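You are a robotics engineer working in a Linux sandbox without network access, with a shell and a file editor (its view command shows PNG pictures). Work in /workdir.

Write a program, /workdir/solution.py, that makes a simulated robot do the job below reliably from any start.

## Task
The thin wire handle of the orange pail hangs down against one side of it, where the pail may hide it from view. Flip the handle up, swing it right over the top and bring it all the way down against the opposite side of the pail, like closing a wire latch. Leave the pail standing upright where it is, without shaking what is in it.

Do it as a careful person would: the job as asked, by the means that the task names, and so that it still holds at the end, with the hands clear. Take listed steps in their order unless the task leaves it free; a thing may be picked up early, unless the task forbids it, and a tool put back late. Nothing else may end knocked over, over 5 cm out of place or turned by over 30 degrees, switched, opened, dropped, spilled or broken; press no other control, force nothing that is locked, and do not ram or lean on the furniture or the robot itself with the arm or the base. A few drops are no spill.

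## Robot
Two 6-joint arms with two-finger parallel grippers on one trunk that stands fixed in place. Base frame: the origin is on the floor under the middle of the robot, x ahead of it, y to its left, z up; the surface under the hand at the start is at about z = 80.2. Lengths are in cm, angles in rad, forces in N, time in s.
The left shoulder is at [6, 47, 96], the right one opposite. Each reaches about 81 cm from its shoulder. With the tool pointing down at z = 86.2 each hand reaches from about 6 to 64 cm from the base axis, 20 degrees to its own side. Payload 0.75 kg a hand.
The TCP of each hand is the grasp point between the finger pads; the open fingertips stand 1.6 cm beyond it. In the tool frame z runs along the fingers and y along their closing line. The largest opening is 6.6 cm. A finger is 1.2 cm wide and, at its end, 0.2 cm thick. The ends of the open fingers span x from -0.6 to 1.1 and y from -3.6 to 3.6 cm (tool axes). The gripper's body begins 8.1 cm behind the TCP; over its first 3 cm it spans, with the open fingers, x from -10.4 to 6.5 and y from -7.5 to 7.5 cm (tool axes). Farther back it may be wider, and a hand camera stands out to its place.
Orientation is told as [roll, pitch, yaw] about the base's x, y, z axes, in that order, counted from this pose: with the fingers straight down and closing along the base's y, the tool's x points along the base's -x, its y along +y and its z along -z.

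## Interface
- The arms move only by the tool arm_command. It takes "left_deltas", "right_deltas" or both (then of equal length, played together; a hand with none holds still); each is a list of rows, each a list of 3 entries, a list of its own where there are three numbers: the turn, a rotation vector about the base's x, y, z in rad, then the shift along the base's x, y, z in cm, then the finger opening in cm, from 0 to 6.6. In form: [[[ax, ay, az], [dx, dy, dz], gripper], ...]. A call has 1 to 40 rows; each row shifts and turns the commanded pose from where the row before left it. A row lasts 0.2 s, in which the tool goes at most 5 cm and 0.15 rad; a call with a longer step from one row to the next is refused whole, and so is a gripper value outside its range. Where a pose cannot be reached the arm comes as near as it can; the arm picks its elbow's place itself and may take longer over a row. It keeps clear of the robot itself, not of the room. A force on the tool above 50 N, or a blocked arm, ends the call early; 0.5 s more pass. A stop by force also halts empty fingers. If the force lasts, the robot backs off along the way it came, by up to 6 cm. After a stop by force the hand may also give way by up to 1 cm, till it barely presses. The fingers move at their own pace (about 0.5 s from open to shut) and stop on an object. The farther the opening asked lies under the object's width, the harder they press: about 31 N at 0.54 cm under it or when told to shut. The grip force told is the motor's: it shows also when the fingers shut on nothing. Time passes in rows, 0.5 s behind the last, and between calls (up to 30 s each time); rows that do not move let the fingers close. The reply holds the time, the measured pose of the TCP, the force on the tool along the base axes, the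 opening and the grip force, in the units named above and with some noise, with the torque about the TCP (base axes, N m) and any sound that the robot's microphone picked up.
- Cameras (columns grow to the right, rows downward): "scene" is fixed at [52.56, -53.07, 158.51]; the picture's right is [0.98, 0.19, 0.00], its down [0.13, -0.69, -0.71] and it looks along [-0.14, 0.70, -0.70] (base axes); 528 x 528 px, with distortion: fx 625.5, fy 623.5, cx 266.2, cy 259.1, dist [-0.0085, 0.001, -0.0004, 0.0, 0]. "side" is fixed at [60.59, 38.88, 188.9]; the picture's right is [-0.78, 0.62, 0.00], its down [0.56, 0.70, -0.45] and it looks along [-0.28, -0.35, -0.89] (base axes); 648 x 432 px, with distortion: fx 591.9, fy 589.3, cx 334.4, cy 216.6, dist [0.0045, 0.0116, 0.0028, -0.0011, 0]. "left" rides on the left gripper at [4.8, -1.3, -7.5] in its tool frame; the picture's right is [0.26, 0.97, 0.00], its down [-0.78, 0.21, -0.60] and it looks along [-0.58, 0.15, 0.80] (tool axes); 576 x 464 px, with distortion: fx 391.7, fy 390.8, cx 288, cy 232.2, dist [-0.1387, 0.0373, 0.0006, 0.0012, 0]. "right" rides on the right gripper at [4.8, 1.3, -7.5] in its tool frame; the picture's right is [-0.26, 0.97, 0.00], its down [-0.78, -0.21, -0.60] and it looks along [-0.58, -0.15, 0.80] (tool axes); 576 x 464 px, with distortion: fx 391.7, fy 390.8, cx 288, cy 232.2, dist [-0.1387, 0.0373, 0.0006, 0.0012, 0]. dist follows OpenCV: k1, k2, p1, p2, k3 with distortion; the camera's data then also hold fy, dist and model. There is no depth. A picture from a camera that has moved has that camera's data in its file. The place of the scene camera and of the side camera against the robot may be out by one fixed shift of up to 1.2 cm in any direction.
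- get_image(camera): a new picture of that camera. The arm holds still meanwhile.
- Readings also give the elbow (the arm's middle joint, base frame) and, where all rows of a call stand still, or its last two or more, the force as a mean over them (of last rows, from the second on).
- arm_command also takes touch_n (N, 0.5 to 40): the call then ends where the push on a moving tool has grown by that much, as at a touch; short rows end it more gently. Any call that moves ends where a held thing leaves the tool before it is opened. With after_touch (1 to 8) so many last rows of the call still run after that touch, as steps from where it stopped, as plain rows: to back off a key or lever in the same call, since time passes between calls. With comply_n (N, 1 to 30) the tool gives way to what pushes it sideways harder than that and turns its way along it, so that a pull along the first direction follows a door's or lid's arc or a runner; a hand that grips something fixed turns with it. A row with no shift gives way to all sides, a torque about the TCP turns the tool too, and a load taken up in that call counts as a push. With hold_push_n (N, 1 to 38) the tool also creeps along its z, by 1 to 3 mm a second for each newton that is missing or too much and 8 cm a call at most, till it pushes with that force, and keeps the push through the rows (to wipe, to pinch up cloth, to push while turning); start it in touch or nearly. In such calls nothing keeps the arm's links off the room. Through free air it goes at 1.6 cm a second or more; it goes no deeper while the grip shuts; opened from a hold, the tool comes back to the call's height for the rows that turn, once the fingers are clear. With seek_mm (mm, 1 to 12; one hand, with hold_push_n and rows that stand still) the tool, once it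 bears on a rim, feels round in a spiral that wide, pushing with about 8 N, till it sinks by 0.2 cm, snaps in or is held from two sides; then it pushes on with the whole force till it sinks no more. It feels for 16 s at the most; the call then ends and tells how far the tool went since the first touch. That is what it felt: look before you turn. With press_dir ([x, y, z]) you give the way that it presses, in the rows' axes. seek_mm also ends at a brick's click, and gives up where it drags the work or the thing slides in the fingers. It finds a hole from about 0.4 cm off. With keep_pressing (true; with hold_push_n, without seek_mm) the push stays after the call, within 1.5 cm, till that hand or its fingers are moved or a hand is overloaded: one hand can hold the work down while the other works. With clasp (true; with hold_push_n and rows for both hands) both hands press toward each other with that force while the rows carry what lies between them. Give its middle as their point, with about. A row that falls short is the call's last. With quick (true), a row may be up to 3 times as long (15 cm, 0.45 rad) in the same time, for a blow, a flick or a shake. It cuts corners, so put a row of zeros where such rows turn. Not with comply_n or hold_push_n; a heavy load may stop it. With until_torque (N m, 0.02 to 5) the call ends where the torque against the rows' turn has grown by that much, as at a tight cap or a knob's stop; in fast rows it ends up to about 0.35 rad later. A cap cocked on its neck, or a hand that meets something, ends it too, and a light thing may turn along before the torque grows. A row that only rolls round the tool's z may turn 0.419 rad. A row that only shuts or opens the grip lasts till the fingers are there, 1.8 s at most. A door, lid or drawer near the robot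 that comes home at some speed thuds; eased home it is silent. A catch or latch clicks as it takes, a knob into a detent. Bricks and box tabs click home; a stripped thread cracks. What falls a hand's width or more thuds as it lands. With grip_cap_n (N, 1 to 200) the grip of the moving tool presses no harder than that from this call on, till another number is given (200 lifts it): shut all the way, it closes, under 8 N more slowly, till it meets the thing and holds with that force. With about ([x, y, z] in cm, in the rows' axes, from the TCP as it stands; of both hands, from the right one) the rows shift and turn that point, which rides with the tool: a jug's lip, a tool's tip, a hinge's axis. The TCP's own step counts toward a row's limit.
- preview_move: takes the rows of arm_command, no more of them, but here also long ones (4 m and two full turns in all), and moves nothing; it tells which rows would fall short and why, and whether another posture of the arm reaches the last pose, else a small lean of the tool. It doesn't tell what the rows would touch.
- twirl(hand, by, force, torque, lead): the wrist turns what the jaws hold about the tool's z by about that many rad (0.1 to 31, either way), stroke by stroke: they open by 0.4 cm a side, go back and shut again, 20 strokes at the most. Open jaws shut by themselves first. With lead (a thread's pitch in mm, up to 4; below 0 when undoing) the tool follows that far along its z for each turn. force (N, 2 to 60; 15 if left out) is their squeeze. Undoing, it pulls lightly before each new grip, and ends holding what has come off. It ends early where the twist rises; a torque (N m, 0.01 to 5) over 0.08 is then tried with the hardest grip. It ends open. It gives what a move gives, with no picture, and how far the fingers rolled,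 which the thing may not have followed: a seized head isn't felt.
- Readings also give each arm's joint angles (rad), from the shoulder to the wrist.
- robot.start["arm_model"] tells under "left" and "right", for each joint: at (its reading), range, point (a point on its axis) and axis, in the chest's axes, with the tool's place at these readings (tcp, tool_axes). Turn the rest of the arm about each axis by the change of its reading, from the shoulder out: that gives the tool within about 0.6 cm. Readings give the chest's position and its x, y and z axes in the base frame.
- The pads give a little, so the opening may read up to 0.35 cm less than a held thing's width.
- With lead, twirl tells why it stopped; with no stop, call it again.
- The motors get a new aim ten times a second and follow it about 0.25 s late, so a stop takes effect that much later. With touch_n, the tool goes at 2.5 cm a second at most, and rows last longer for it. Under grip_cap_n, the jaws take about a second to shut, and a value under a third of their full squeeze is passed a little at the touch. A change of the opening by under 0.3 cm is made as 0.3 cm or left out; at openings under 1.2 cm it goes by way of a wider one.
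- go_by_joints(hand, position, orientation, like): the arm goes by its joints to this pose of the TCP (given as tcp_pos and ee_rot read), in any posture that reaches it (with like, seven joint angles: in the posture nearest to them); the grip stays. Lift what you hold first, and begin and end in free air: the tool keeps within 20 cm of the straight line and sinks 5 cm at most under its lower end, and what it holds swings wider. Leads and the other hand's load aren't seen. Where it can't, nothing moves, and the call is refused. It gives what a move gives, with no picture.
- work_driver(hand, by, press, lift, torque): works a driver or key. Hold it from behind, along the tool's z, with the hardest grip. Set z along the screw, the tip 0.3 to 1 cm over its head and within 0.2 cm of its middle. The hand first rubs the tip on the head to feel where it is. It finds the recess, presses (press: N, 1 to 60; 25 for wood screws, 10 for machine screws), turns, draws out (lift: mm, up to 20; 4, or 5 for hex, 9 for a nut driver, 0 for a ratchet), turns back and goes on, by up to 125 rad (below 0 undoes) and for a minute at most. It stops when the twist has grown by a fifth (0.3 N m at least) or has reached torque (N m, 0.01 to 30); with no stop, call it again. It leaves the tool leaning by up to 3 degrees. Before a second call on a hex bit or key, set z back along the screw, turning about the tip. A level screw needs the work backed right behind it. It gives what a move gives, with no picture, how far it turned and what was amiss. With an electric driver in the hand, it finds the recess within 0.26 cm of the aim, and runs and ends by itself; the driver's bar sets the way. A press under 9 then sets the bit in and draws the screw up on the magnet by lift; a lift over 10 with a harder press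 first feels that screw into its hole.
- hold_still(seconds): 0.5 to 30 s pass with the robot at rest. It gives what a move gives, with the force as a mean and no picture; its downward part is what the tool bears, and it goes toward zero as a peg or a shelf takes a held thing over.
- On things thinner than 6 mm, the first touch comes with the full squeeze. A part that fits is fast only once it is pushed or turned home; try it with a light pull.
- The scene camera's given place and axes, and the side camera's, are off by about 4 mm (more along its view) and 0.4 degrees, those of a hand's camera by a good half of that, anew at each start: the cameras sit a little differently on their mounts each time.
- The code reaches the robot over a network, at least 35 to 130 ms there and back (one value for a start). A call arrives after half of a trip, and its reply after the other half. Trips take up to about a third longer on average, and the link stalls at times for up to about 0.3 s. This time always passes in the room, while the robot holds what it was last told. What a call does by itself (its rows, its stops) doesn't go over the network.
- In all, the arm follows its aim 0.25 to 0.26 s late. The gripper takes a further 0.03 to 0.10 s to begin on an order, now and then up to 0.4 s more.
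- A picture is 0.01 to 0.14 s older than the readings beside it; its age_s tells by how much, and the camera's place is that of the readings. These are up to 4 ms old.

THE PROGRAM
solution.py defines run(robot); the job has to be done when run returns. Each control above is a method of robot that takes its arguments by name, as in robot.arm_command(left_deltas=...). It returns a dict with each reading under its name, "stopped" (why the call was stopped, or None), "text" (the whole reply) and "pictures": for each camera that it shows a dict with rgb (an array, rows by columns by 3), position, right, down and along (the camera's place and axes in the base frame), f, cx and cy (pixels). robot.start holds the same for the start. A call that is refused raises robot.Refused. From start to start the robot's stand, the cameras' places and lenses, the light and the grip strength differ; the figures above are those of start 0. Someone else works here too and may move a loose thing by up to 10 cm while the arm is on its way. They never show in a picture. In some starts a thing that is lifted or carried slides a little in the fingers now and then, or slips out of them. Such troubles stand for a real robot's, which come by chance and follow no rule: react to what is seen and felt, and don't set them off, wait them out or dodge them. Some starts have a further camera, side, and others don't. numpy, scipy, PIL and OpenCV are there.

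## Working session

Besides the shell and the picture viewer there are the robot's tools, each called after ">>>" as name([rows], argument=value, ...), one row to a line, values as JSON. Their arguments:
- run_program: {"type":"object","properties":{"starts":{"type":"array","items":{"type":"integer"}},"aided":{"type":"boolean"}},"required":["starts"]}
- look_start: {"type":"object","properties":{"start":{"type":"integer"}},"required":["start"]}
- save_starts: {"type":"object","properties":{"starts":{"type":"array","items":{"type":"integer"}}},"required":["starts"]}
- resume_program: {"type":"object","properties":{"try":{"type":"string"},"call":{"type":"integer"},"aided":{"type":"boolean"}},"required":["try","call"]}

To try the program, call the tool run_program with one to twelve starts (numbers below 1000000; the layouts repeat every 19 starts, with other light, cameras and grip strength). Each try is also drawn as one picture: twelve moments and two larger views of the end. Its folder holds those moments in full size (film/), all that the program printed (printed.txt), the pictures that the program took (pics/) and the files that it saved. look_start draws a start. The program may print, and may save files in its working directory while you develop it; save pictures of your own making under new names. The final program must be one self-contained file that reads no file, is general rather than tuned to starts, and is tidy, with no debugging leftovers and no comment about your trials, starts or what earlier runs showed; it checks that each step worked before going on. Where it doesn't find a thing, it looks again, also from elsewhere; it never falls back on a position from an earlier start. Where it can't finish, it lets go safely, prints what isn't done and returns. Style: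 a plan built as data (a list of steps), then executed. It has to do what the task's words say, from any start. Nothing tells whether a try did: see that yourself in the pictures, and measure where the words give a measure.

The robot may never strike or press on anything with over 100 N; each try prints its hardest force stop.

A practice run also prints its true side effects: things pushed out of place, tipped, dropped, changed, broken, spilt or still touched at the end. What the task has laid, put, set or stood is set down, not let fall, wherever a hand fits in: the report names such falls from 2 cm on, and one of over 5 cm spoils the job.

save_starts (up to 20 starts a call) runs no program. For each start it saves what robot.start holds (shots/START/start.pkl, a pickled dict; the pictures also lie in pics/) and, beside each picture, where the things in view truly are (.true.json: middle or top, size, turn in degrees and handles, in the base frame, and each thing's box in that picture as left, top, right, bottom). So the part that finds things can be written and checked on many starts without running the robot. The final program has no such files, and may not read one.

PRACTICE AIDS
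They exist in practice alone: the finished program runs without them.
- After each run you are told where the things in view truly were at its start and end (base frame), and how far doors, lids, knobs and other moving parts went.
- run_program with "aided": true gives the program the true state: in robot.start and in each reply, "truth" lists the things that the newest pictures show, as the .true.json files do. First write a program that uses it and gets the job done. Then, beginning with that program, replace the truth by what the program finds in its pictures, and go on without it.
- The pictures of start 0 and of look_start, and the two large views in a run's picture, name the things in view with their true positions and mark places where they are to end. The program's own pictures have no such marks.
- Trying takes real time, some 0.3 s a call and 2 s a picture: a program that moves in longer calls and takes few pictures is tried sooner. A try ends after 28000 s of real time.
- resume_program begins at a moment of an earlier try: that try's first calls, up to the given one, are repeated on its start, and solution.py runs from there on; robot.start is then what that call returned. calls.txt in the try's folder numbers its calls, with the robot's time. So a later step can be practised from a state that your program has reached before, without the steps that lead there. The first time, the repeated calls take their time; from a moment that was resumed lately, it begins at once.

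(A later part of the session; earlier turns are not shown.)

View /workdir/viz/all_scene.png

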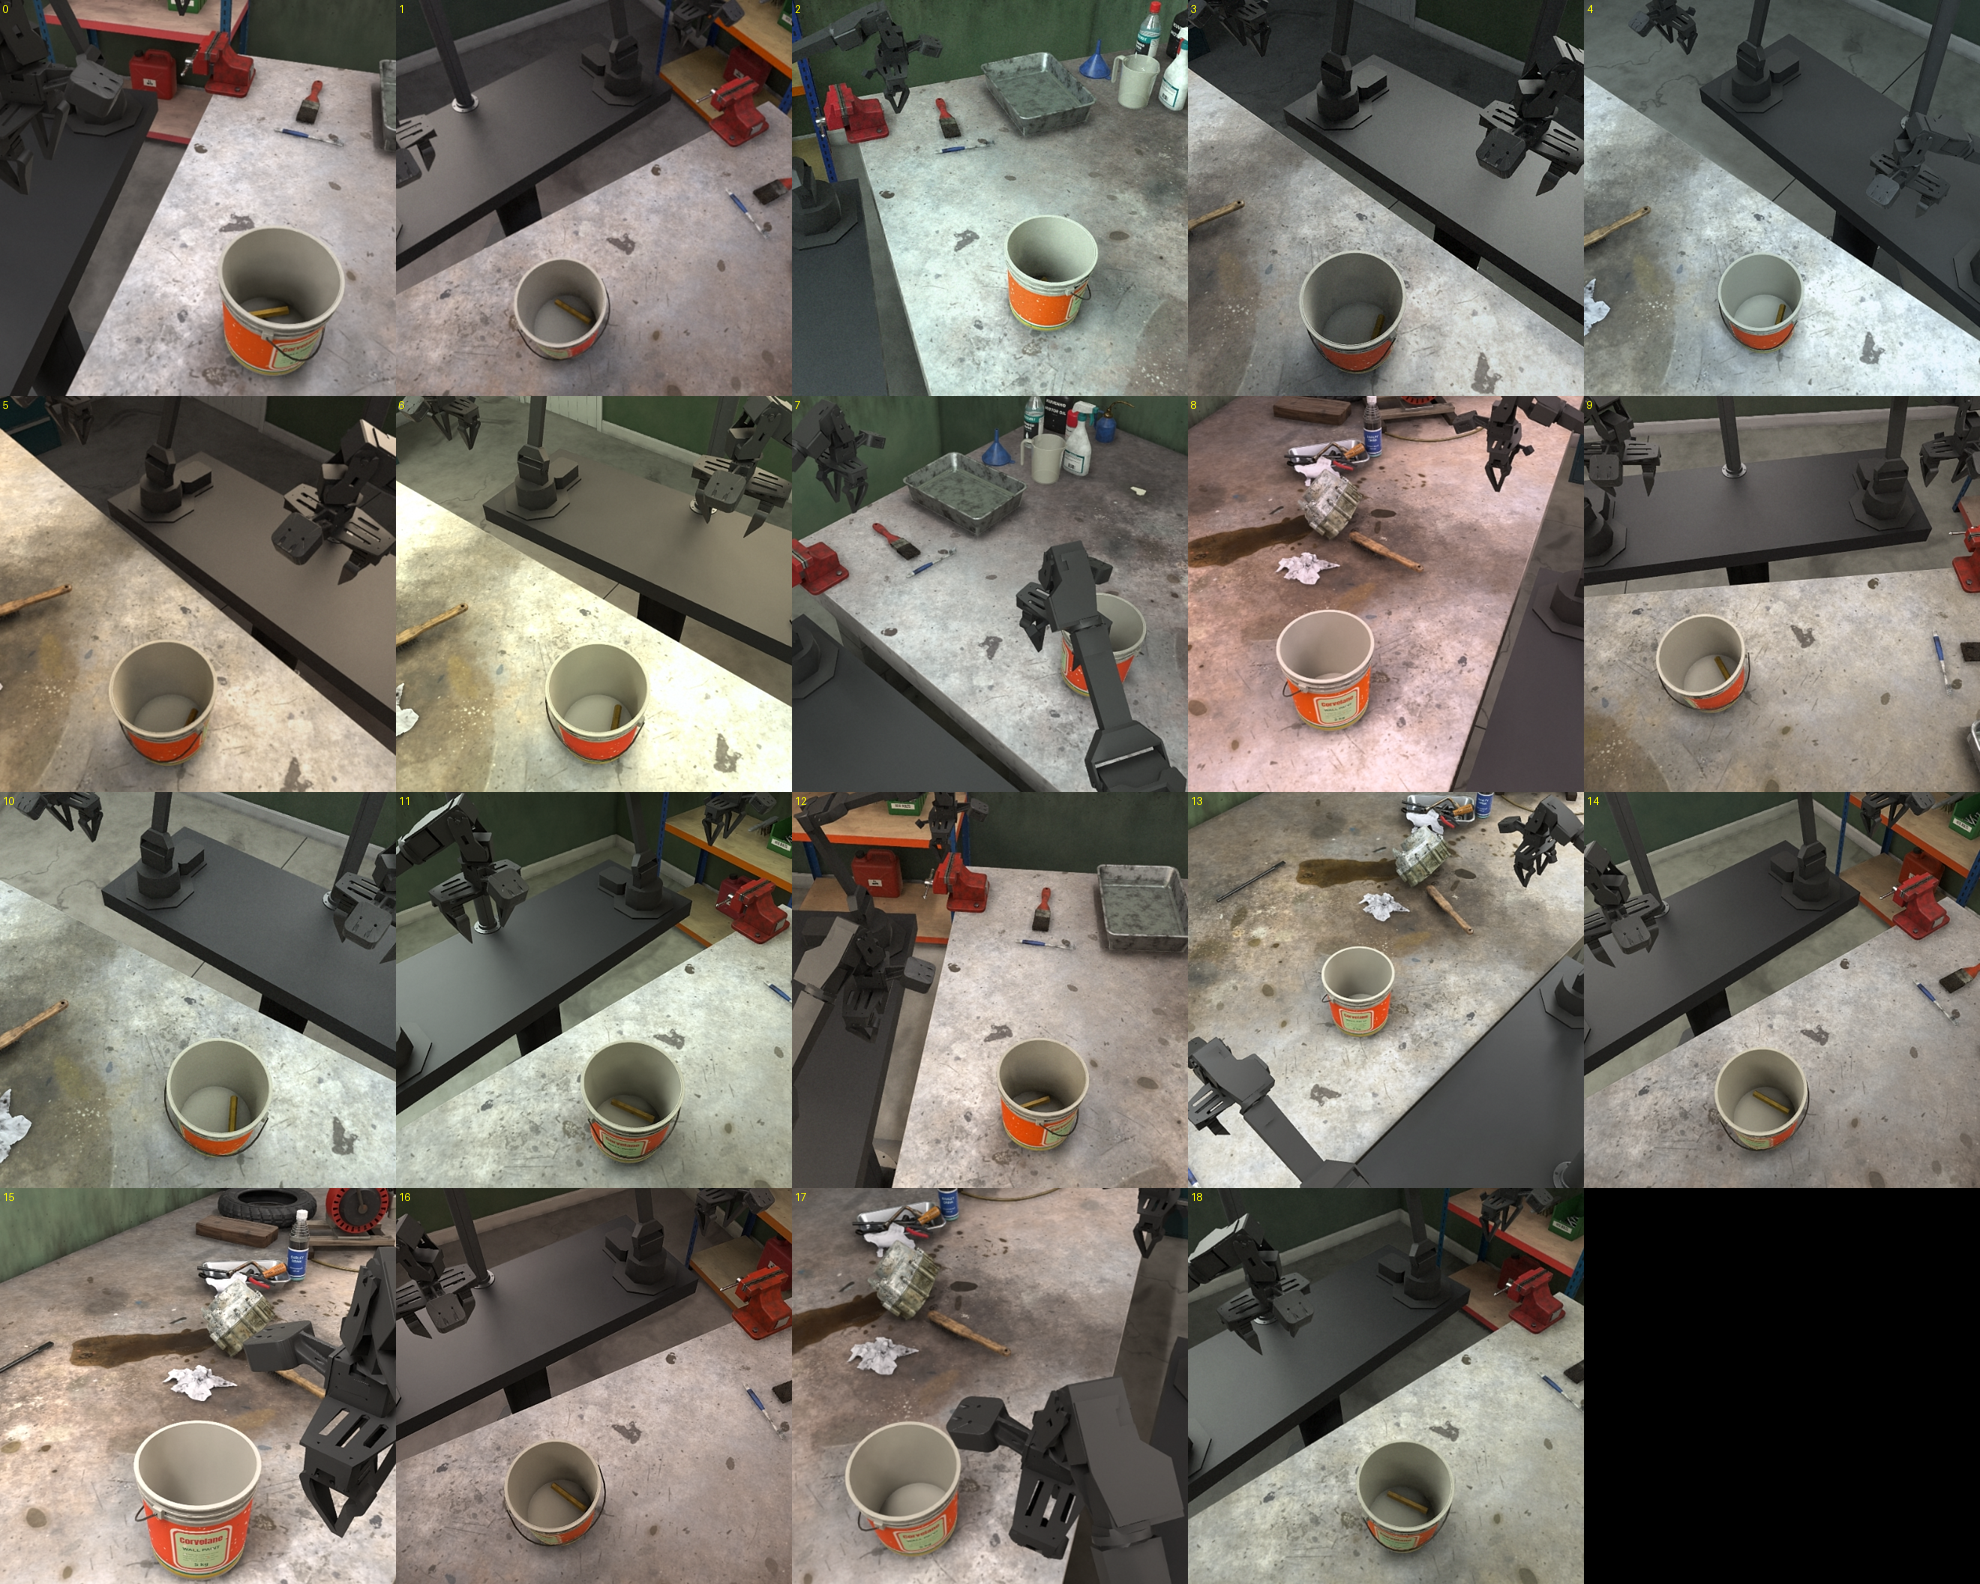

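View /workdir/viz/all_side.png

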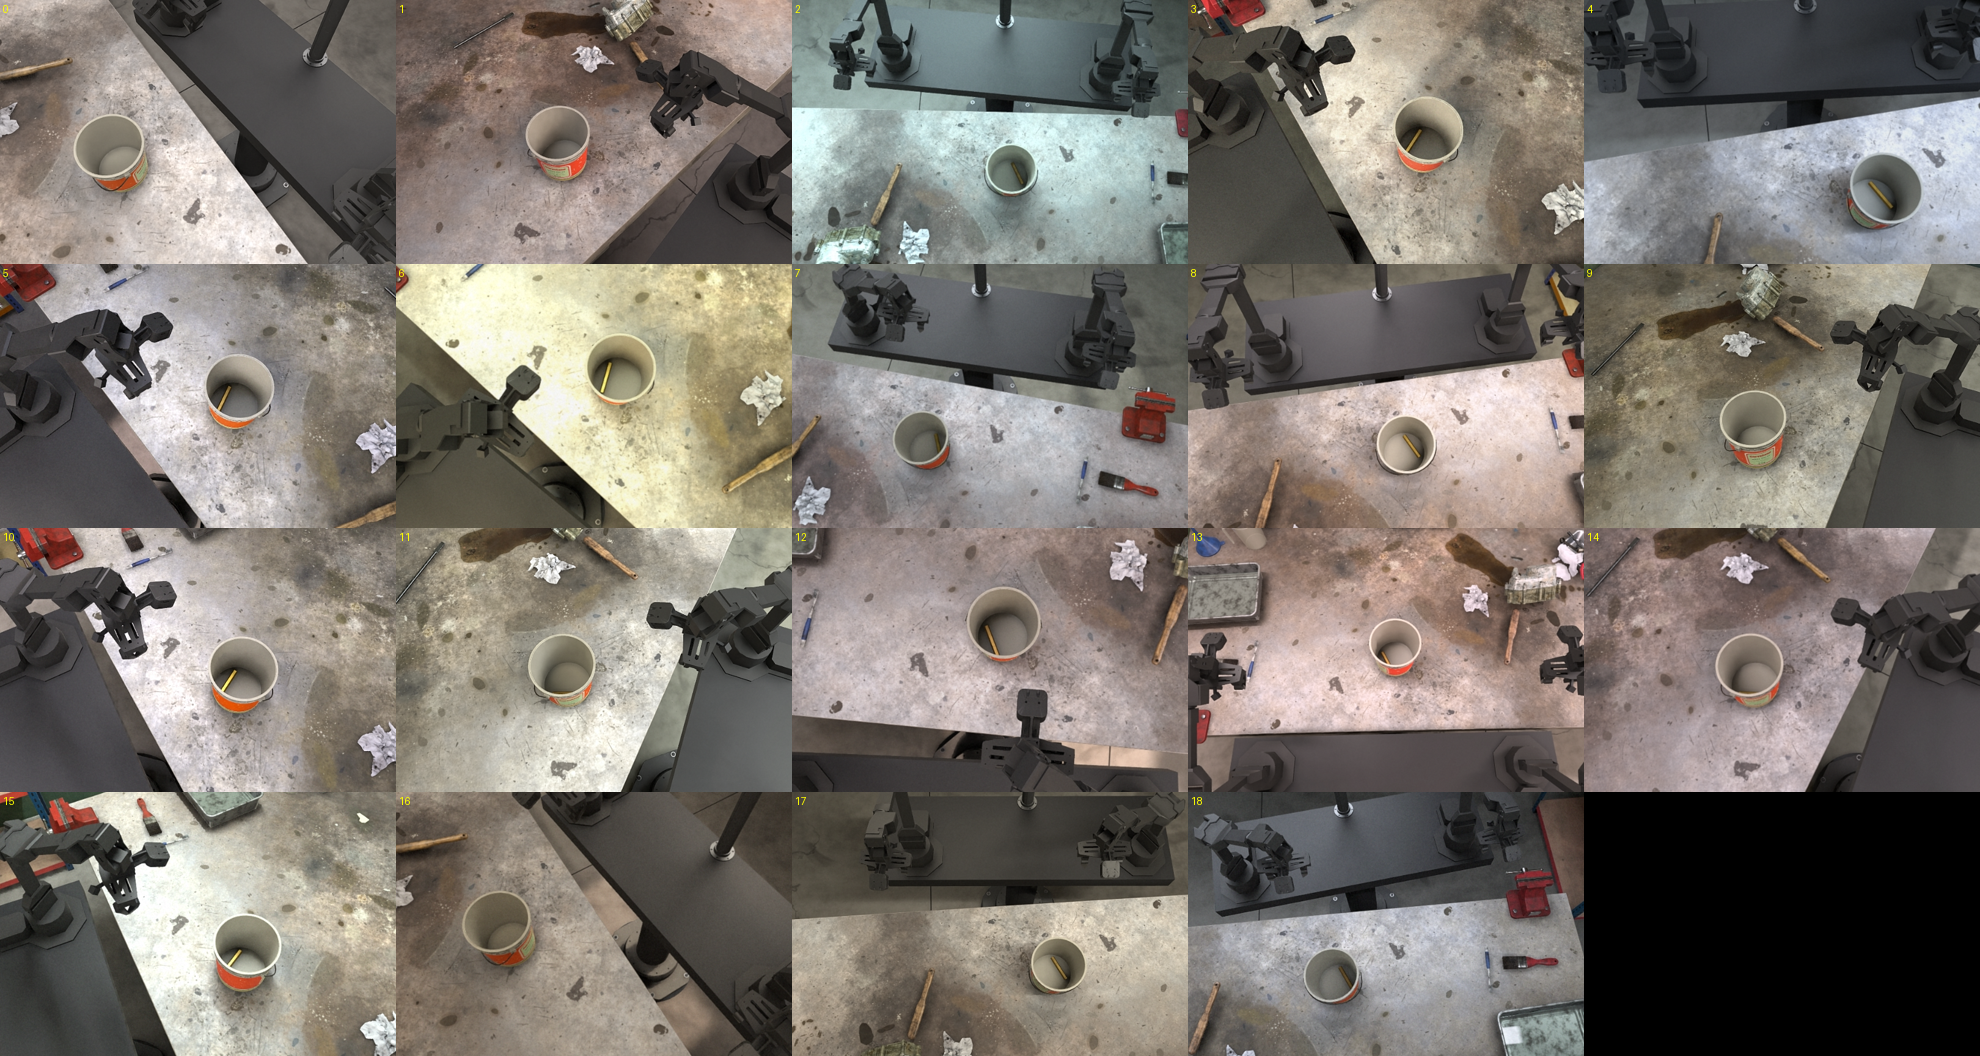

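```bash
cd /workdir; cat > util.py <<'EOF'
import pickle, json, glob, numpy as np, cv2
from PIL import Image, ImageDraw
def load(s): return pickle.load(open(f'/workdir/shots/{s}/start.pkl','rb'))
def truth(s):
    seen={}
    for f in glob.glob(f'/workdir/shots/{s}/pics/*.true.json'):
        for t in json.load(open(f))['things']: seen[t['name']]=t
    return seen
def project(p,P):
    P=np.asarray(P,float)-np.asarray(p['position'])
    x=P@np.asarray(p['right']);y=P@np.asarray(p['down']);z=P@np.asarray(p['along'])
    x=x/z;y=y/z
    k1,k2,p1,p2,k3=p.get('dist',[0]*5)
    r2=x*x+y*y;k=1+k1*r2+k2*r2*r2+k3*r2**3
    xd=x*k+2*p1*x*y+p2*(r2+2*x*x);yd=y*k+p1*(r2+2*y*y)+2*p2*x*y
    return np.stack([p['f']*xd+p['cx'],p.get('fy',p['f'])*yd+p['cy']],-1)
def crop(p,c,half,size):
    u=project(p,c); d=np.dot(np.array(c)-p['position'],p['along']); h=half*p['f']/d
    s=size/(2*h)
    M=np.array([[s,0,size/2-s*u[0]],[0,s,size/2-s*u[1]]])
    return cv2.warpAffine(p['rgb'],M,(size,size),flags=cv2.INTER_CUBIC),M
EOF
python3 -c "
from util import *
ims=[]
for s,c in ((0,'scene'),(15,'scene'),(2,'scene'),(8,'scene'),(6,'scene'),(11,'scene')):
    d=load(s);t=truth(s)['wire bail']
    im,M=crop(d['pictures'][c],np.array(t['pivot'])-[0,0,6],15,600);ims.append(im)
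Image.fromarray(np.vstack([np.hstack(ims[:3]),np.hstack(ims[3:])])).save('viz/z.png')
"
```

```text
(no output)
```

View /workdir/viz/z.png

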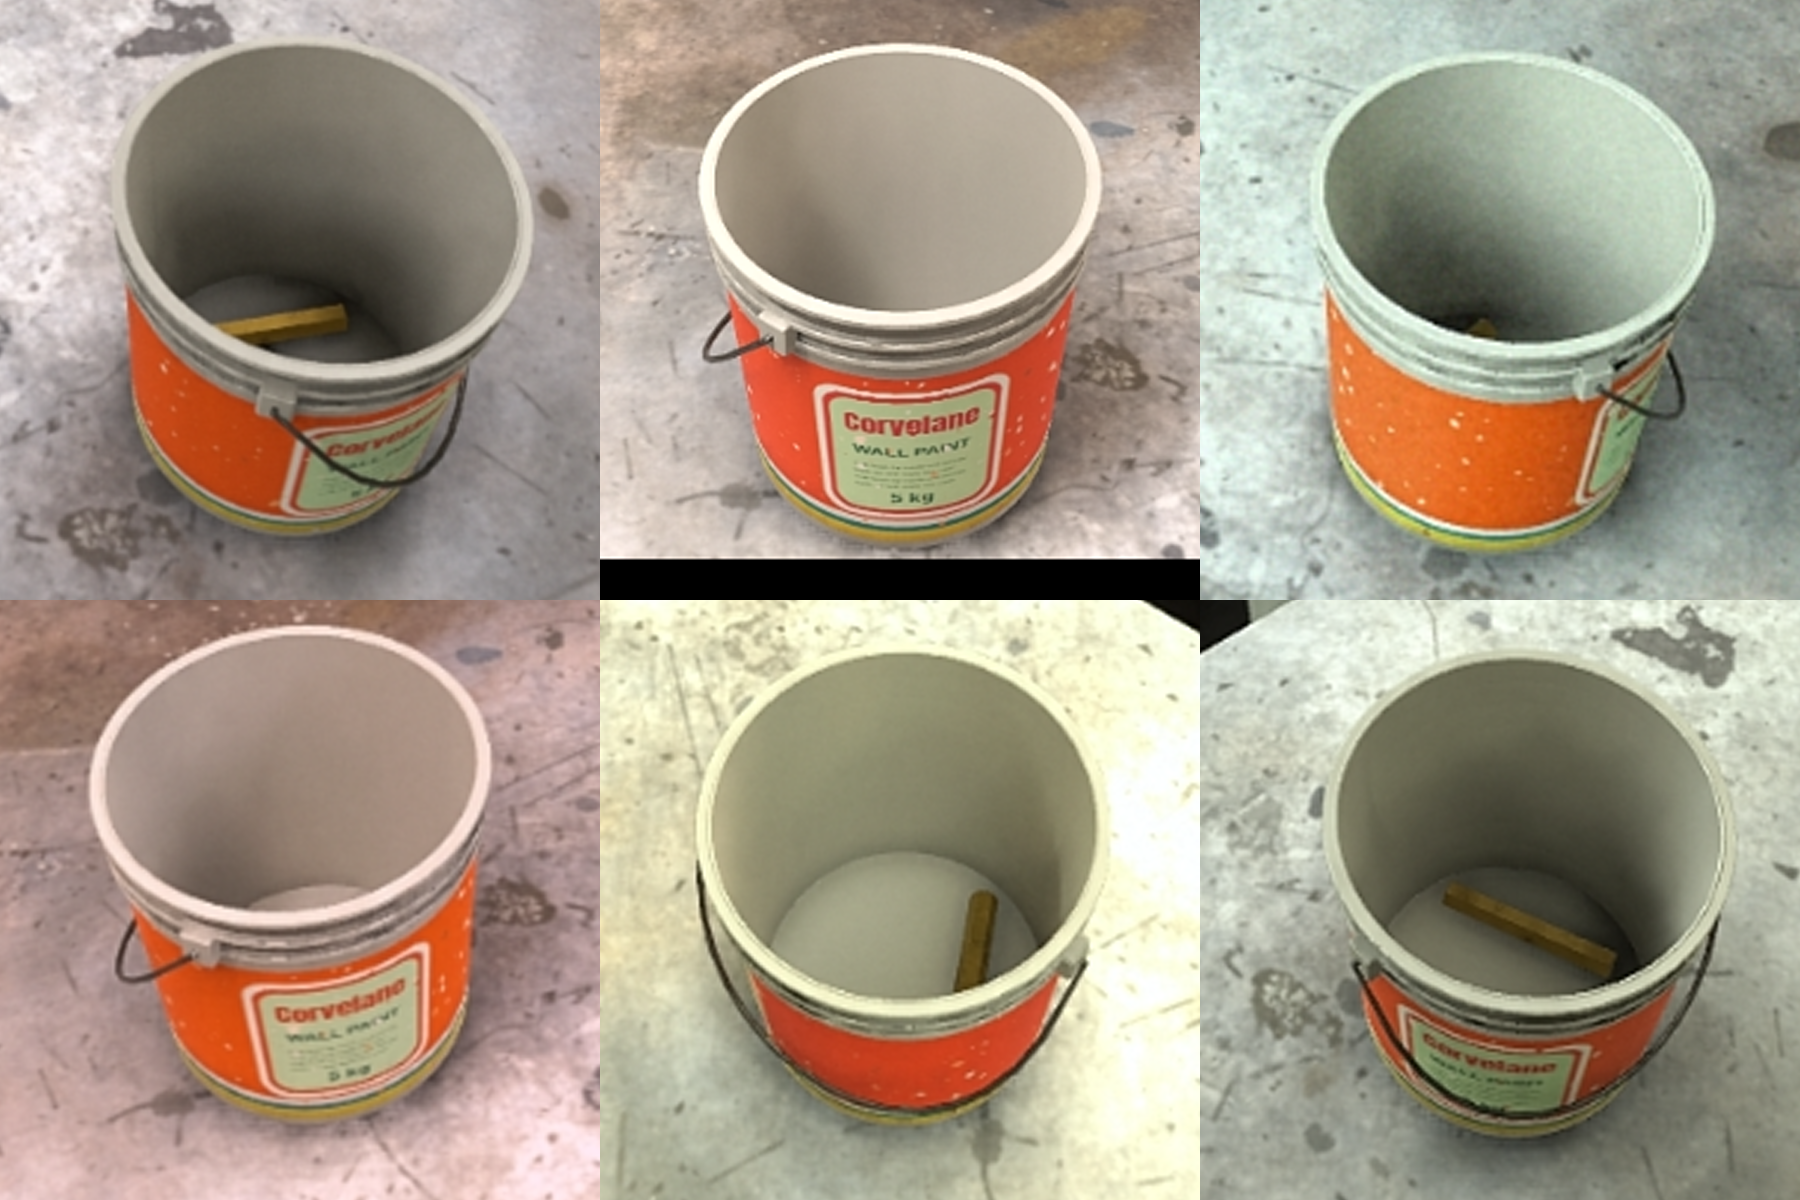

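```bash
cd /workdir; cat > ov.py <<'EOF'
from util import *
ims=[]
for s,c in ((0,'scene'),(15,'scene'),(2,'scene'),(8,'scene'),(6,'scene'),(11,'scene')):
    d=load(s);t=truth(s)['wire bail'];p=d['pictures'][c]
    pv=np.array(t['pivot']);ax=np.array(t['axis']);ax/=np.linalg.norm(ax);h=np.array(t['handles'][0])
    im,M=crop(p,pv-[0,0,6],15,600)
    a=np.linspace(0,np.pi,25)
    def dr(P,col):
        u=project(p,P);u=u@M[:,:2].T+M[:,2]
        for q in u: cv2.circle(im,(int(q[0]),int(q[1])),2,col,-1)
    dr(pv+9.6*np.cos(a)[:,None]*ax+np.sin(a)[:,None]*(h-pv),(0,0,255))
    a=np.linspace(0,2*np.pi,40)
    dr(pv+np.c_[9.05*np.cos(a),9.05*np.sin(a),2.55+0*a],(255,0,255))
    dr(pv+np.c_[7.5*np.cos(a),7.5*np.sin(a),-16.5+0*a],(0,255,255))
    ims.append(im)
Image.fromarray(np.vstack([np.hstack(ims[:3]),np.hstack(ims[3:])])).save('viz/z.png')
EOF
python3 ov.py
```

```text
(no output)
```

View /workdir/viz/z.png

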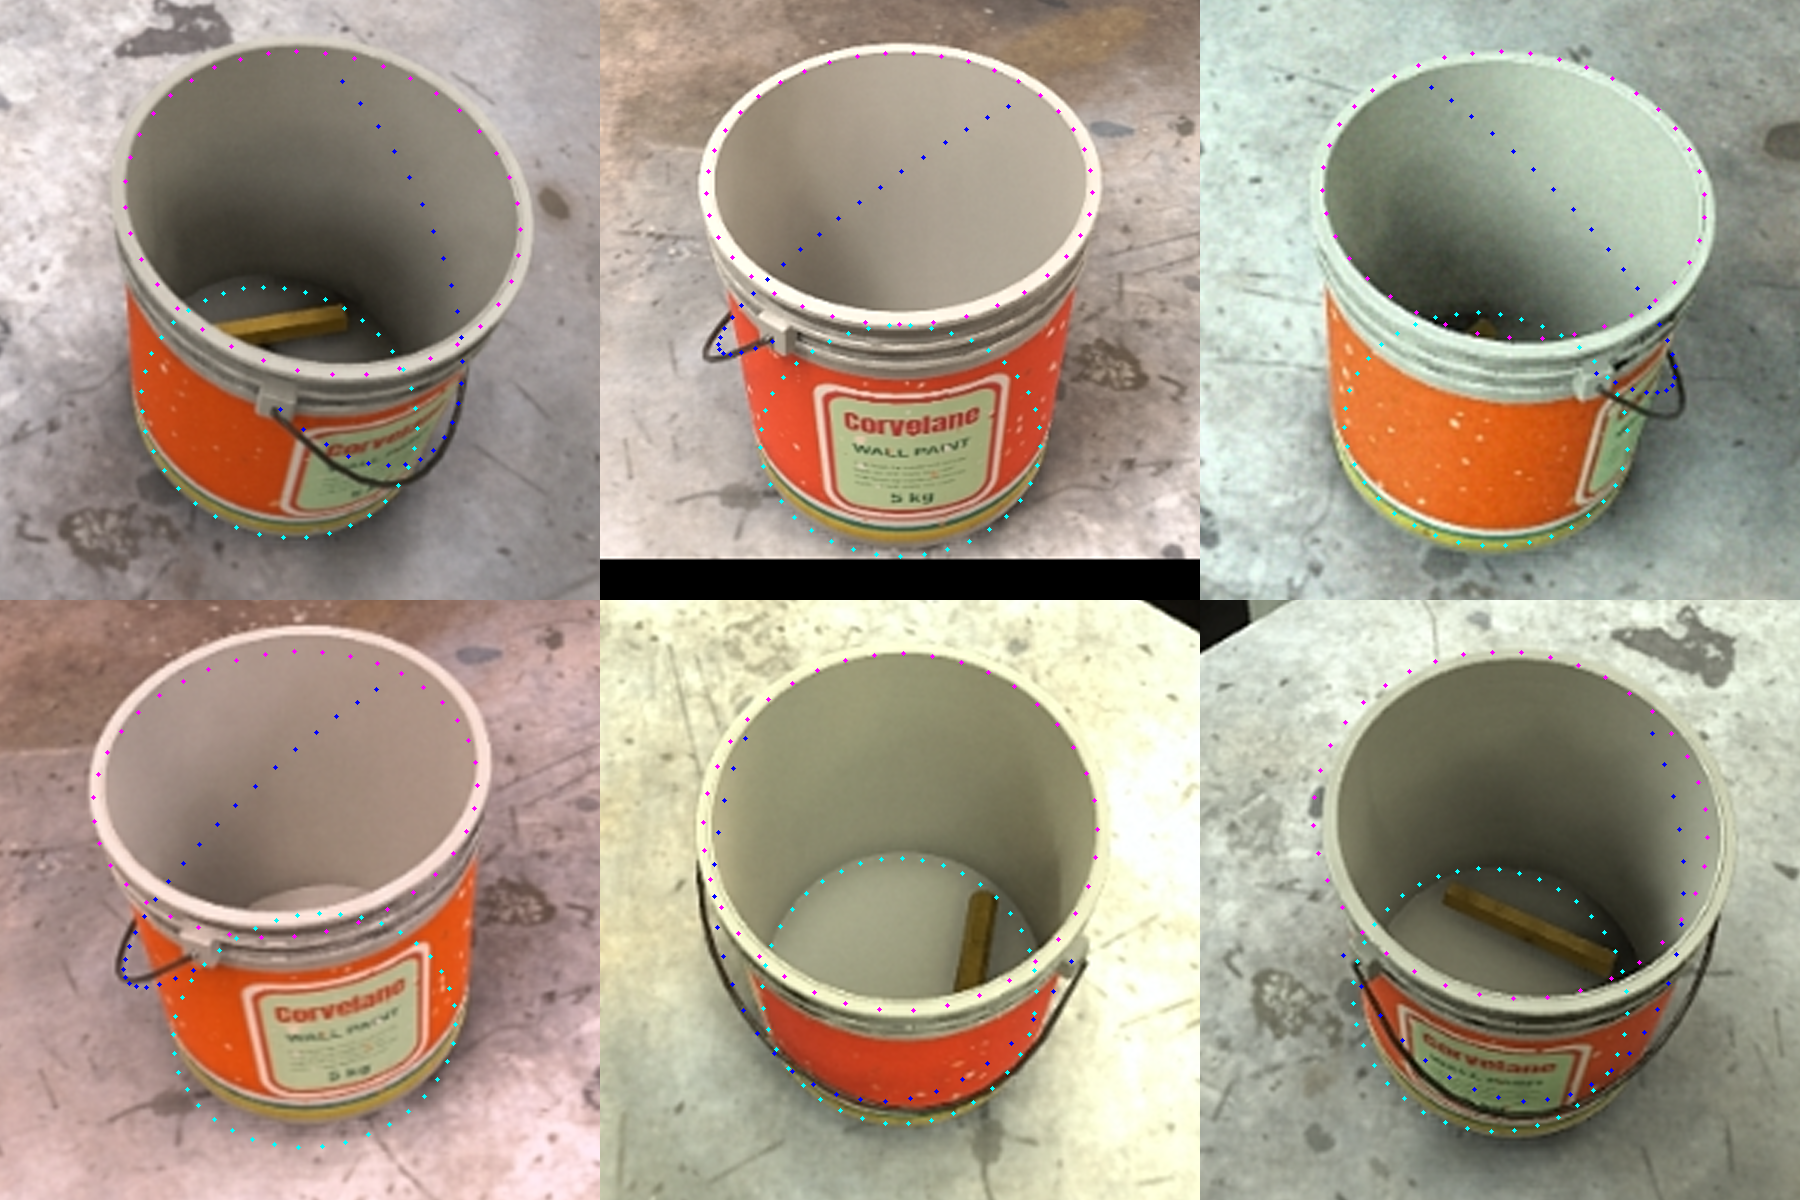

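```bash
cd /workdir; cat > kin.py <<'EOF'
import numpy as np
from scipy.spatial.transform import Rotation as Rot
R0=np.diag([-1.,1,-1])
def rotv(v): return Rot.from_rotvec(v).as_matrix()
def logR(R): return Rot.from_matrix(R).as_rotvec()
def R_of(rpy): return Rot.from_euler('xyz',rpy).as_matrix()@R0
def rpy_of(R): return Rot.from_matrix(R@R0).as_euler('xyz')
def unit(v): v=np.asarray(v,float); return v/np.linalg.norm(v)
class Kin:
    def __init__(s,start,hand):
        m=start['arm_model'][hand]
        A=np.array(start['chest axes']).T; c=np.array(start['chest position'])
        s.at=np.array(m['at']); s.rng=np.array(m['range'])
        s.pts=np.array(m['point'])@A.T+c; s.ax=np.array(m['axis'])@A.T
        s.tcp=A@np.array(m['tcp'])+c; s.R=Rot.from_matrix(A@np.array(m['tool_axes']).T).as_matrix()
    def fk(s,q):
        R=np.eye(3);t=np.zeros(3);P=[];W=[]
        for p,a,d in zip(s.pts,s.ax,np.asarray(q)-s.at):
            P.append(R@p+t);W.append(R@a)
            Q=rotv(a*d);t=t+R@(p-Q@p);R=R@Q
        return R@s.tcp+t,R@s.R,np.array(P),np.array(W)
    def ik(s,p,R,q,lim=True):
        q=np.array(q,float)
        for i in range(100):
            pp,RR,P,W=s.fk(q)
            e=np.r_[p-pp,20*logR(R@RR.T)]
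            if np.linalg.norm(e)<0.01:break
            J=np.r_[np.cross(W,pp-P).T,20*W.T]
            dq=J.T@np.linalg.solve(J@J.T+1.0*np.eye(6),e)
            q+=dq*min(1,0.3/np.abs(dq).max())
            if lim:q=np.clip(q,s.rng[:,0],s.rng[:,1])
            else: q[:4]=np.clip(q[:4],s.rng[:4,0],s.rng[:4,1])
        return q,np.linalg.norm(e)
def toolR(z,x):
    z=unit(z);x=np.asarray(x,float);x=unit(x-z*(x@z));return np.c_[x,np.cross(z,x),z]
EOF
cat > t1.py <<'EOF'
from util import *
from kin import *
np.set_printoptions(precision=2,suppress=True,linewidth=150)
for s in (0,1,13):
    d=load(s);t=truth(s)['wire bail'];K=Kin(d,'right')
    pv=np.array(t['pivot']);a=unit(t['axis']);u=np.cross([0,0,1],a);Z=np.array([0,0,1.])
    for psi,pit in ((15,10),(25,25),(30,0)):
      for sign in (1,-1):
        ps,pi_=np.radians([psi,pit]);z=(-a*np.cos(ps)+u*np.sin(ps))*np.cos(pi_)-Z*np.sin(pi_)
        q=np.array([0.3,0.7,0,1.2,1.2,1.2,0]);out=[]
        for th in (139,90,45,0,-45,-90,-139):
            T=np.radians(th);e=np.sin(T)*u+np.cos(T)*Z;T2=np.radians(np.clip(th,-100,100));e2=np.sin(T2)*u+np.cos(T2)*Z
            q,err=K.ik(pv+8.5*e+9*a,toolR(z,sign*e2),q,False);out.append(np.r_[np.degrees(q[[0,1,3,4,5,6]]).round(),err])
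        print(s,psi,pit,sign,out[0],out[3],out[-1],max(o[-1] for o in out).round(2))
EOF
python3 t1.py
```

```text
0 15 10 1 [  12.   47.   80.  102.   59. -210.    0.] [  14.   23.   91.   95.   55. -293.    0.] [  17.     33.    110.    114.     61.   -429.      0.01] 0.01
0 15 10 -1 [ 12.  47.  80. 102.  59. -30.   0.] [  14.   23.   91.   95.   55. -113.    0.] [  17.     33.    110.    114.     61.   -249.      0.01] 0.01
0 25 25 1 [  16.     39.     85.     91.     40.   -205.      0.01] [  18.   17.   90.   72.   40. -268.    0.] [  22.   25.  113.  112.   38. -427.    0.] 0.01
0 25 25 -1 [ 16.  39.  85.  91.  40. -25.   0.] [ 18.  17.  90.  72.  40. -88.   0.] [  22.   25.  113.  112.   38. -247.    0.] 0.0
0 30 0 1 [  16.   46.   92.  132.   59. -228.    0.] [  18.   20.  104.  127.   49. -319.    0.] [  22.   35.  118.  143.   68. -446.    0.] 0.0
0 30 0 -1 [ 16.    46.    92.   132.    59.   -48.     0.01] [  18.   20.  104.  127.   49. -139.    0.] [  22.   35.  118.  144.   68. -266.    0.] 0.01
1 15 10 1 [   1.   48.   78.   95.   66. -208.    0.] [   2.   24.   90.   90.   64. -292.    0.] [   3.     33.    110.    104.     67.   -426.      0.01] 0.01
1 15 10 -1 [  1.  48.  78.  95.  66. -28.   0.] [   2.   24.   90.   90.   64. -112.    0.] [   3.     33.    110.    104.     67.   -246.      0.01] 0.01
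1 25 25 1 [   4.     39.     85.     86.     47.   -205.      0.01] [   6.   17.   91.   72.   49. -272.    0.] [   7.   23.  114.  101.   46. -424.    0.] 0.01
1 25 25 -1 [  4.  39.  85.  86.  47. -25.   0.] [  6.  17.  91.  72.  49. -92.   0.] [   7.   23.  114.  102.   46. -244.    0.] 0.0
1 30 0 1 [   4.   46.   92.  122.   64. -224.    0.] [   5.   20.  105.  117.   56. -313.    0.] [   7.     34.    120.    131.     72.   -442.      0.01] 0.01
1 30 0 -1 [  4.  46.  92. 122.  64. -44.   0.] [   5.   20.  105.  117.   56. -132.    0.] [   7.     34.    120.    131.     72.   -262.      0.01] 0.01
13 15 10 1 [  22.   42.   89.  109.   56. -216.    0.] [  25.   18.   98.  100.   50. -297.    0.] [  29.     30.    116.    123.     58.   -434.      0.01] 0.01
13 15 10 -1 [ 22.  42.  89. 109.  56. -36.   0.] [  25.   18.   98.  100.   50. -116.    0.] [  29.     30.    116.    123.     58.   -254.      0.01] 0.01
13 25 25 1 [ 27.  35.  93.  99.  35. 149.   0.] [30. 13. 96. 73. 33. 93.  0.] [ 34.  21. 117. 124.  34. -73.   0.] 0.0
13 25 25 -1 [ 27.  35.  93.  99.  35. -31.   0.] [ 30.  13.  96.  73.  33. -86.   0.] [  34.   21.  118.  124.   34. -253.    0.] 0.0
13 30 0 1 [  27.   42.   99.  140.   58. -235.    0.] [  31.   16.  109.  136.   45. -326.    0.] [  35.   33.  123.  153.   68. -451.    0.] 0.0
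13 30 0 -1 [ 27.  42.  99. 140.  58. -55.   0.] [  31.   16.  109.  136.   45. -146.    0.] [  35.   33.  123.  153.   68. -271.    0.] 0.0
```

```bash
cd /workdir; cat > body1.py <<'EOF'
import pickle
Z=np.array([0,0,1.])
def run(robot):
    np.set_printoptions(precision=2,suppress=True,linewidth=150)
    st=robot.start
    print(st.keys())
    t=[x for x in (st['truth']['things'] if isinstance(st['truth'],dict) else st['truth']) if x['name']=='wire bail'][0]
    pv=np.array(t['pivot']);a=unit(t['axis']);u=np.cross(Z,a)
    hand='right' if pv[1]<0 else 'left'
    if hand=='left':a=-a
    K=Kin(st,hand);log=[]
    def pose(th,roll,r,w,psi=20,pit=15):
        ps,pi_=np.radians([psi,pit]);z=(-a*np.cos(ps)+u*np.sin(ps))*np.cos(pi_)-Z*np.sin(pi_)
        T,T2=np.radians([th,roll])
        return pv+r*(np.sin(T)*u+np.cos(T)*Z)+w*a,toolR(z,np.sin(T2)*u+np.cos(T2)*Z)
    def meas(r): return np.array(r[hand+'_tcp_pos']),R_of(r[hand+'_ee_rot'])
    def snap(tag,cams=None):
        for c in cams or [hand]:
            r=robot.get_image(camera=c);log.append((tag,c,r,cmd[0].copy(),cmd[1].copy()))
    p,R=pose(100,100,10,28);p=p+6*Z
    q,e=K.ik(p,R,[0.3,0.7,0,1.2,1.2 if hand=='right' else 1.2,1.2,2.4]);print(q,e)
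    r=robot.go_by_joints(hand=hand,position=list(p),orientation=list(rpy_of(R)),like=list(q))
    print(r['text']);cmd=[p,R]
    def go(p,R,g,v=2.):
        dp=p-cmd[0];w=logR(R@cmd[1].T)
        n=int(max(np.linalg.norm(dp)/v,np.linalg.norm(w)/0.12))+1
        r=robot.arm_command(**{hand+'_deltas':[[list(w/n),list(dp/n),g]]*n})
        cmd[:]=p,R;pm,Rm=meas(r)
        print(round(r['time'],1),'err',pm-p,np.degrees(logR(Rm@R.T)),'F',r[hand+'_ft_force'],r[hand+'_opening'],r['stopped'],np.array(r[hand+'_joint angles']))
        return r
    snap('first',[hand,'scene'])
    go(p,R,2.0);snap('g2')
    go(p,R,0.0);snap('g0')
    go(p,R,2.0)
    for k,arg in enumerate([(100,100,10,22),(139,110,9,22),(139,110,9,16),(139,110,9,12.5),(139,110,9,16),(90,90,9,16),(45,45,9,16),(0,0,9,16),(0,0,9,24),(-45,-45,9,16),(-90,-90,9,16),(-139,-110,9,16),(-139,-110,9,12.5),(-139,-110,9,24)]):
        go(*pose(*arg),2.0);snap(str(arg),[hand,'scene'] if k in (3,7,12) else None)
    pickle.dump((st,log),open('log.pkl','wb'))
EOF
cat kin.py body1.py > solution.py
```

```text
(no output)
```

>>> run_program(starts=[0], aided=true)

```text
start 0: the program ran to its end; ended at 30 s after 39 calls; force stops 0; side effects: none; picture: runs/002_start0/film.png
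truly, at the start (base frame, cm): wire bail middle [62.0, -9.1, 90.6], turned to -139.0 degrees (shut 139.0, open 0.0); vice jaw middle [31.7, 75.7, 87.2], slid to 0.0 (shut 0.0, open 8.0); vice screw bar middle [24.2, 76.4, 84.8], turned to 0.0 degrees (shut 0.0, open 200.0)
truly, at the end (base frame, cm): wire bail middle [62.0, -9.1, 90.6], turned to -139.0 degrees (shut 139.0, open 0.0); paint pail middle [56.7, -8.7, 89.8], turned -95.0 degrees; brass drift middle [55.1, -5.4, 81.3], turned 21.0 degrees; wire brush middle [60.7, -59.2, 82.3], turned -23.0 degrees; oily rag middle [80.9, -48.6, 80.9], its own corners [[75.7, -43.0, 80.3], [71.9, -52.6, 80.3], [84.3, -54.7, 80.3], [88.1, -44.2, 80.5]], 93% lying open; vice jaw middle [31.7, 75.7, 87.2], slid to 0.0 (shut 0.0, open 8.0); vice screw bar middle [24.2, 76.4, 84.8], turned to 0.0 degrees (shut 0.0, open 200.0)
truly, parts that move: wire bail turns from 139 (shut) to 0 (open) degrees: -139 at the start, -139 to -139 on the way, -139 at the end; vice jaw slides from 0 (shut) to 80 (open) mm: 0 at the start, 0 to 0 on the way, 0 at the end; vice screw bar turns from 0 (shut) to 200 (open) degrees: 0 at the start, 0 to 0 on the way, 0 at the end
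337, 0.0, 1.588, 0.0, 1.899, -0.003]
left_elbow: [1.69, 47.01, 126.3]
right_tcp_pos: [64.19, -37.21, 100.52]
right_ee_rot: [-1.295, -0.077, 2.703]
right_ft_force: [2.4, -1.0, 4.8]
right_moment: [0.0, 0.05, 0.43]
right_opening: 6.6
right_finger_force: 0.1
right_joint angles: [-0.154, 0.648, 0.0, 1.276, 1.393, 1.236, 2.934]
right_elbow: [28.6, -50.5, 116.3]
chest position: [0.02, -0.0, 96.0]
chest axes: [[1.0, -0.0001, 0.0], [0.0001, 1.0, 0.0], [0.0, 0.0, 1.0]]
4.0 err [-0.09  0.13 -0.64] [-0.57  0.28  0.39] F [-0.9, -0.6, 3.3] 2.06 None [-0.15  0.65  0.    1.28  1.4   1.23  2.93]
5.1 err [-0.09  0.11 -0.64] [-0.57  0.41  0.45] F [-2.4, 1.1, 3.2] 0.0 None [-0.15  0.65  0.    1.28  1.4   1.23  2.94]
6.3 err [-0.07  0.11 -0.6 ] [-0.46  0.36  0.44] F [2.9, -0.6, 4.4] 1.99 None [-0.15  0.65  0.    1.28  1.4   1.23  2.94]
7.9 err [ 0.03 -0.05 -0.46] [-0.34  0.36  0.2 ] F [3.8, -1.4, 4.4] 1.99 None [-0.04  0.74  0.    1.33  1.5   1.11  2.8 ]
9.4 err [-0.23 -0.04 -1.52] [-0.55  1.45  0.42] F [13.8, -1.2, -4.0] 1.99 None [-0.04  0.74  0.    1.57  1.61  1.1   2.74]
10.9 err [-0.47 -0.17 -1.03] [-0.27  1.17  0.26] F [-15.5, -2.7, 4.5] 1.99 None [0.09 0.74 0.   1.55 1.7  1.01 2.75]
12.0 err [-0.47 -0.2  -1.09] [-0.36  0.89  0.24] F [-17.2, -4.8, 4.9] 1.99 None [0.16 0.76 0.   1.51 1.74 0.95 2.75]
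13.3 err [-0.05  0.12 -1.62] [-0.3   1.32 -0.23] F [11.9, 1.3, -2.7] 1.99 None [0.1  0.76 0.   1.53 1.71 1.   2.74]
14.8 err [-0.44  0.13 -3.39] [-0.3   3.79 -0.23] F [-4.0, 0.5, -8.0] 1.99 None [0.09 0.73 0.   1.37 1.55 1.   2.66]
16.9 err [ 0.31 -0.17 -2.51] [-0.33  2.5  -0.3 ] F [21.6, 1.2, -3.2] 1.99 None [0.09 0.56 0.   1.43 1.49 1.   2.02]
19.1 err [ 0.35 -0.07 -2.11] [-0.35  2.4   0.23] F [18.3, 0.2, -2.5] 1.99 None [0.11 0.33 0.   1.7  1.53 0.98 1.24]
20.9 err [ 0.28  0.18 -1.72] [-0.15  2.04 -0.08] F [18.0, 0.6, -3.2] 1.99 None [-0.07  0.3   0.    1.74  1.46  1.14  1.21]
23.1 err [ 0.22  0.01 -1.6 ] [-0.34  2.05  0.36] F [16.2, 1.9, -3.1] 1.99 None [0.15 0.19 0.   2.   1.66 0.95 0.22]
25.4 err [ 0.04 -0.12 -0.22] [-0.59  0.49 -0.09] F [4.0, 0.2, 6.3] 1.99 None [ 0.17  0.23  0.    2.17  1.83  0.97 -0.91]
26.9 err [-0.59  0.29 -0.59] [-0.58  1.51  0.32] F [-13.2, -1.1, 5.1] 1.99 None [ 0.16  0.48  0.    2.08  1.91  1.02 -1.42]
28.0 err [-0.47 -0.05 -0.61] [-0.45  1.41  0.28] F [-12.9, -4.2, 5.6] 1.99 None [ 0.24  0.5   0.    2.04  1.98  0.98 -1.42]
30.0 err [-0.15  0.37 -1.56] [-0.33  2.33  0.04] F [12.7, 0.4, -9.7] 1.99 None [-0.07  0.49  0.    2.1   1.72  1.15 -1.41]
```

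```bash
cd /workdir; ls runs/002_start0 runs/002_start0/*/ | head -100; head -30 runs/002_start0/printed.txt; head -12 runs/002_start0/calls.txt | cut -c1-250
```

```text
runs/002_start0:
calls.txt
film
film.png
log.pkl
pics
printed.txt
solution.py

runs/002_start0/film/:
00_0s.png
01_3s.png
02_3s.png
03_8s.png
04_12s.png
05_19s.png
06_19s.png
07_19s.png
08_25s.png
09_28s.png
10_28s.png
11_30s.png

runs/002_start0/pics/:
000_left.json
000_left.png
000_right.json
000_right.png
000_scene.json
000_scene.png
000_side.json
000_side.png
002_right.json
002_right.png
003_scene.json
003_scene.png
005_right.json
005_right.png
007_right.json
007_right.png
011_right.json
011_right.png
013_right.json
013_right.png
015_right.json
015_right.png
017_right.json
017_right.png
018_scene.json
018_scene.png
020_right.json
020_right.png
022_right.json
022_right.png
024_right.json
024_right.png
027_right.json
027_right.png
028_scene.json
028_scene.png
030_right.json
030_right.png
032_right.json
032_right.png
035_right.json
035_right.png
037_right.json
037_right.png
039_right.json
039_right.png
040_scene.json
040_scene.png
042_right.json
042_right.png
dict_keys(['stopped', 'text', 'time', 'left_tcp_pos', 'left_ee_rot', 'left_ft_force', 'left_moment', 'left_opening', 'left_finger_force', 'left_joint angles', 'left_elbow', 'right_tcp_pos', 'right_ee_rot', 'right_ft_force', 'right_moment', 'right_opening', 'right_finger_force', 'right_joint angles', 'right_elbow', 'chest position', 'chest axes', 'truth', 'pictures', 'arm_model'])
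[-0.16  0.64  0.    1.28  1.41  1.23  2.94] 0.0010650067686562162
time: 2.4
left_tcp_pos: [30.04, 47.05, 115.72]
left_ee_rot: [0.0, 0.009, -0.002]
left_ft_force: [-1.3, 1.0, -3.0]
left_moment: [-0.06, -0.25, -0.04]
left_opening: 6.6
left_finger_force: 0.0
left_joint angles: [-0.003, -0.337, 0.0, 1.588, 0.0, 1.899, -0.003]
left_elbow: [1.69, 47.01, 126.3]
right_tcp_pos: [64.19, -37.21, 100.52]
right_ee_rot: [-1.295, -0.077, 2.703]
right_ft_force: [2.4, -1.0, 4.8]
right_moment: [0.0, 0.05, 0.43]
right_opening: 6.6
right_finger_force: 0.1
right_joint angles: [-0.154, 0.648, 0.0, 1.276, 1.393, 1.236, 2.934]
right_elbow: [28.6, -50.5, 116.3]
chest position: [0.02, -0.0, 96.0]
chest axes: [[1.0, -0.0001, 0.0], [0.0001, 1.0, 0.0], [0.0, 0.0, 1.0]]
4.0 err [-0.09  0.13 -0.64] [-0.57  0.28  0.39] F [-0.9, -0.6, 3.3] 2.06 None [-0.15  0.65  0.    1.28  1.4   1.23  2.93]
5.1 err [-0.09  0.11 -0.64] [-0.57  0.41  0.45] F [-2.4, 1.1, 3.2] 0.0 None [-0.15  0.65  0.    1.28  1.4   1.23  2.94]
6.3 err [-0.07  0.11 -0.6 ] [-0.46  0.36  0.44] F [2.9, -0.6, 4.4] 1.99 None [-0.15  0.65  0.    1.28  1.4   1.23  2.94]
7.9 err [ 0.03 -0.05 -0.46] [-0.34  0.36  0.2 ] F [3.8, -1.4, 4.4] 1.99 None [-0.04  0.74  0.    1.33  1.5   1.11  2.8 ]
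9.4 err [-0.23 -0.04 -1.52] [-0.55  1.45  0.42] F [13.8, -1.2, -4.0] 1.99 None [-0.04  0.74  0.    1.57  1.61  1.1   2.74]
10.9 err [-0.47 -0.17 -1.03] [-0.27  1.17  0.26] F [-15.5, -2.7, 4.5] 1.99 None [0.09 0.74 0.   1.55 1.7  1.01 2.75]
12.0 err [-0.47 -0.2  -1.09] [-0.36  0.89  0.24] F [-17.2, -4.8, 4.9] 1.99 None [0.16 0.76 0.   1.51 1.74 0.95 2.75]
13.3 err [-0.05  0.12 -1.62] [-0.3   1.32 -0.23] F [11.9, 1.3, -2.7] 1.99 None [0.1  0.76 0.   1.53 1.71 1.   2.74]
14.8 err [-0.44  0.13 -3.39] [-0.3   3.79 -0.23] F [-4.0, 0.5, -8.0] 1.99 None [0.09 0.73 0.   1.37 1.55 1.   2.66]
1 2.4 s go_by_joints
2 2.5 s get_image
3 2.6 s get_image
4 4.0 s arm_command
5 4.1 s get_image
6 5.1 s arm_command
7 5.2 s get_image
8 6.3 s arm_command
9 7.9 s arm_command
10 8.0 s get_image
11 9.4 s arm_command
12 9.5 s get_image
```

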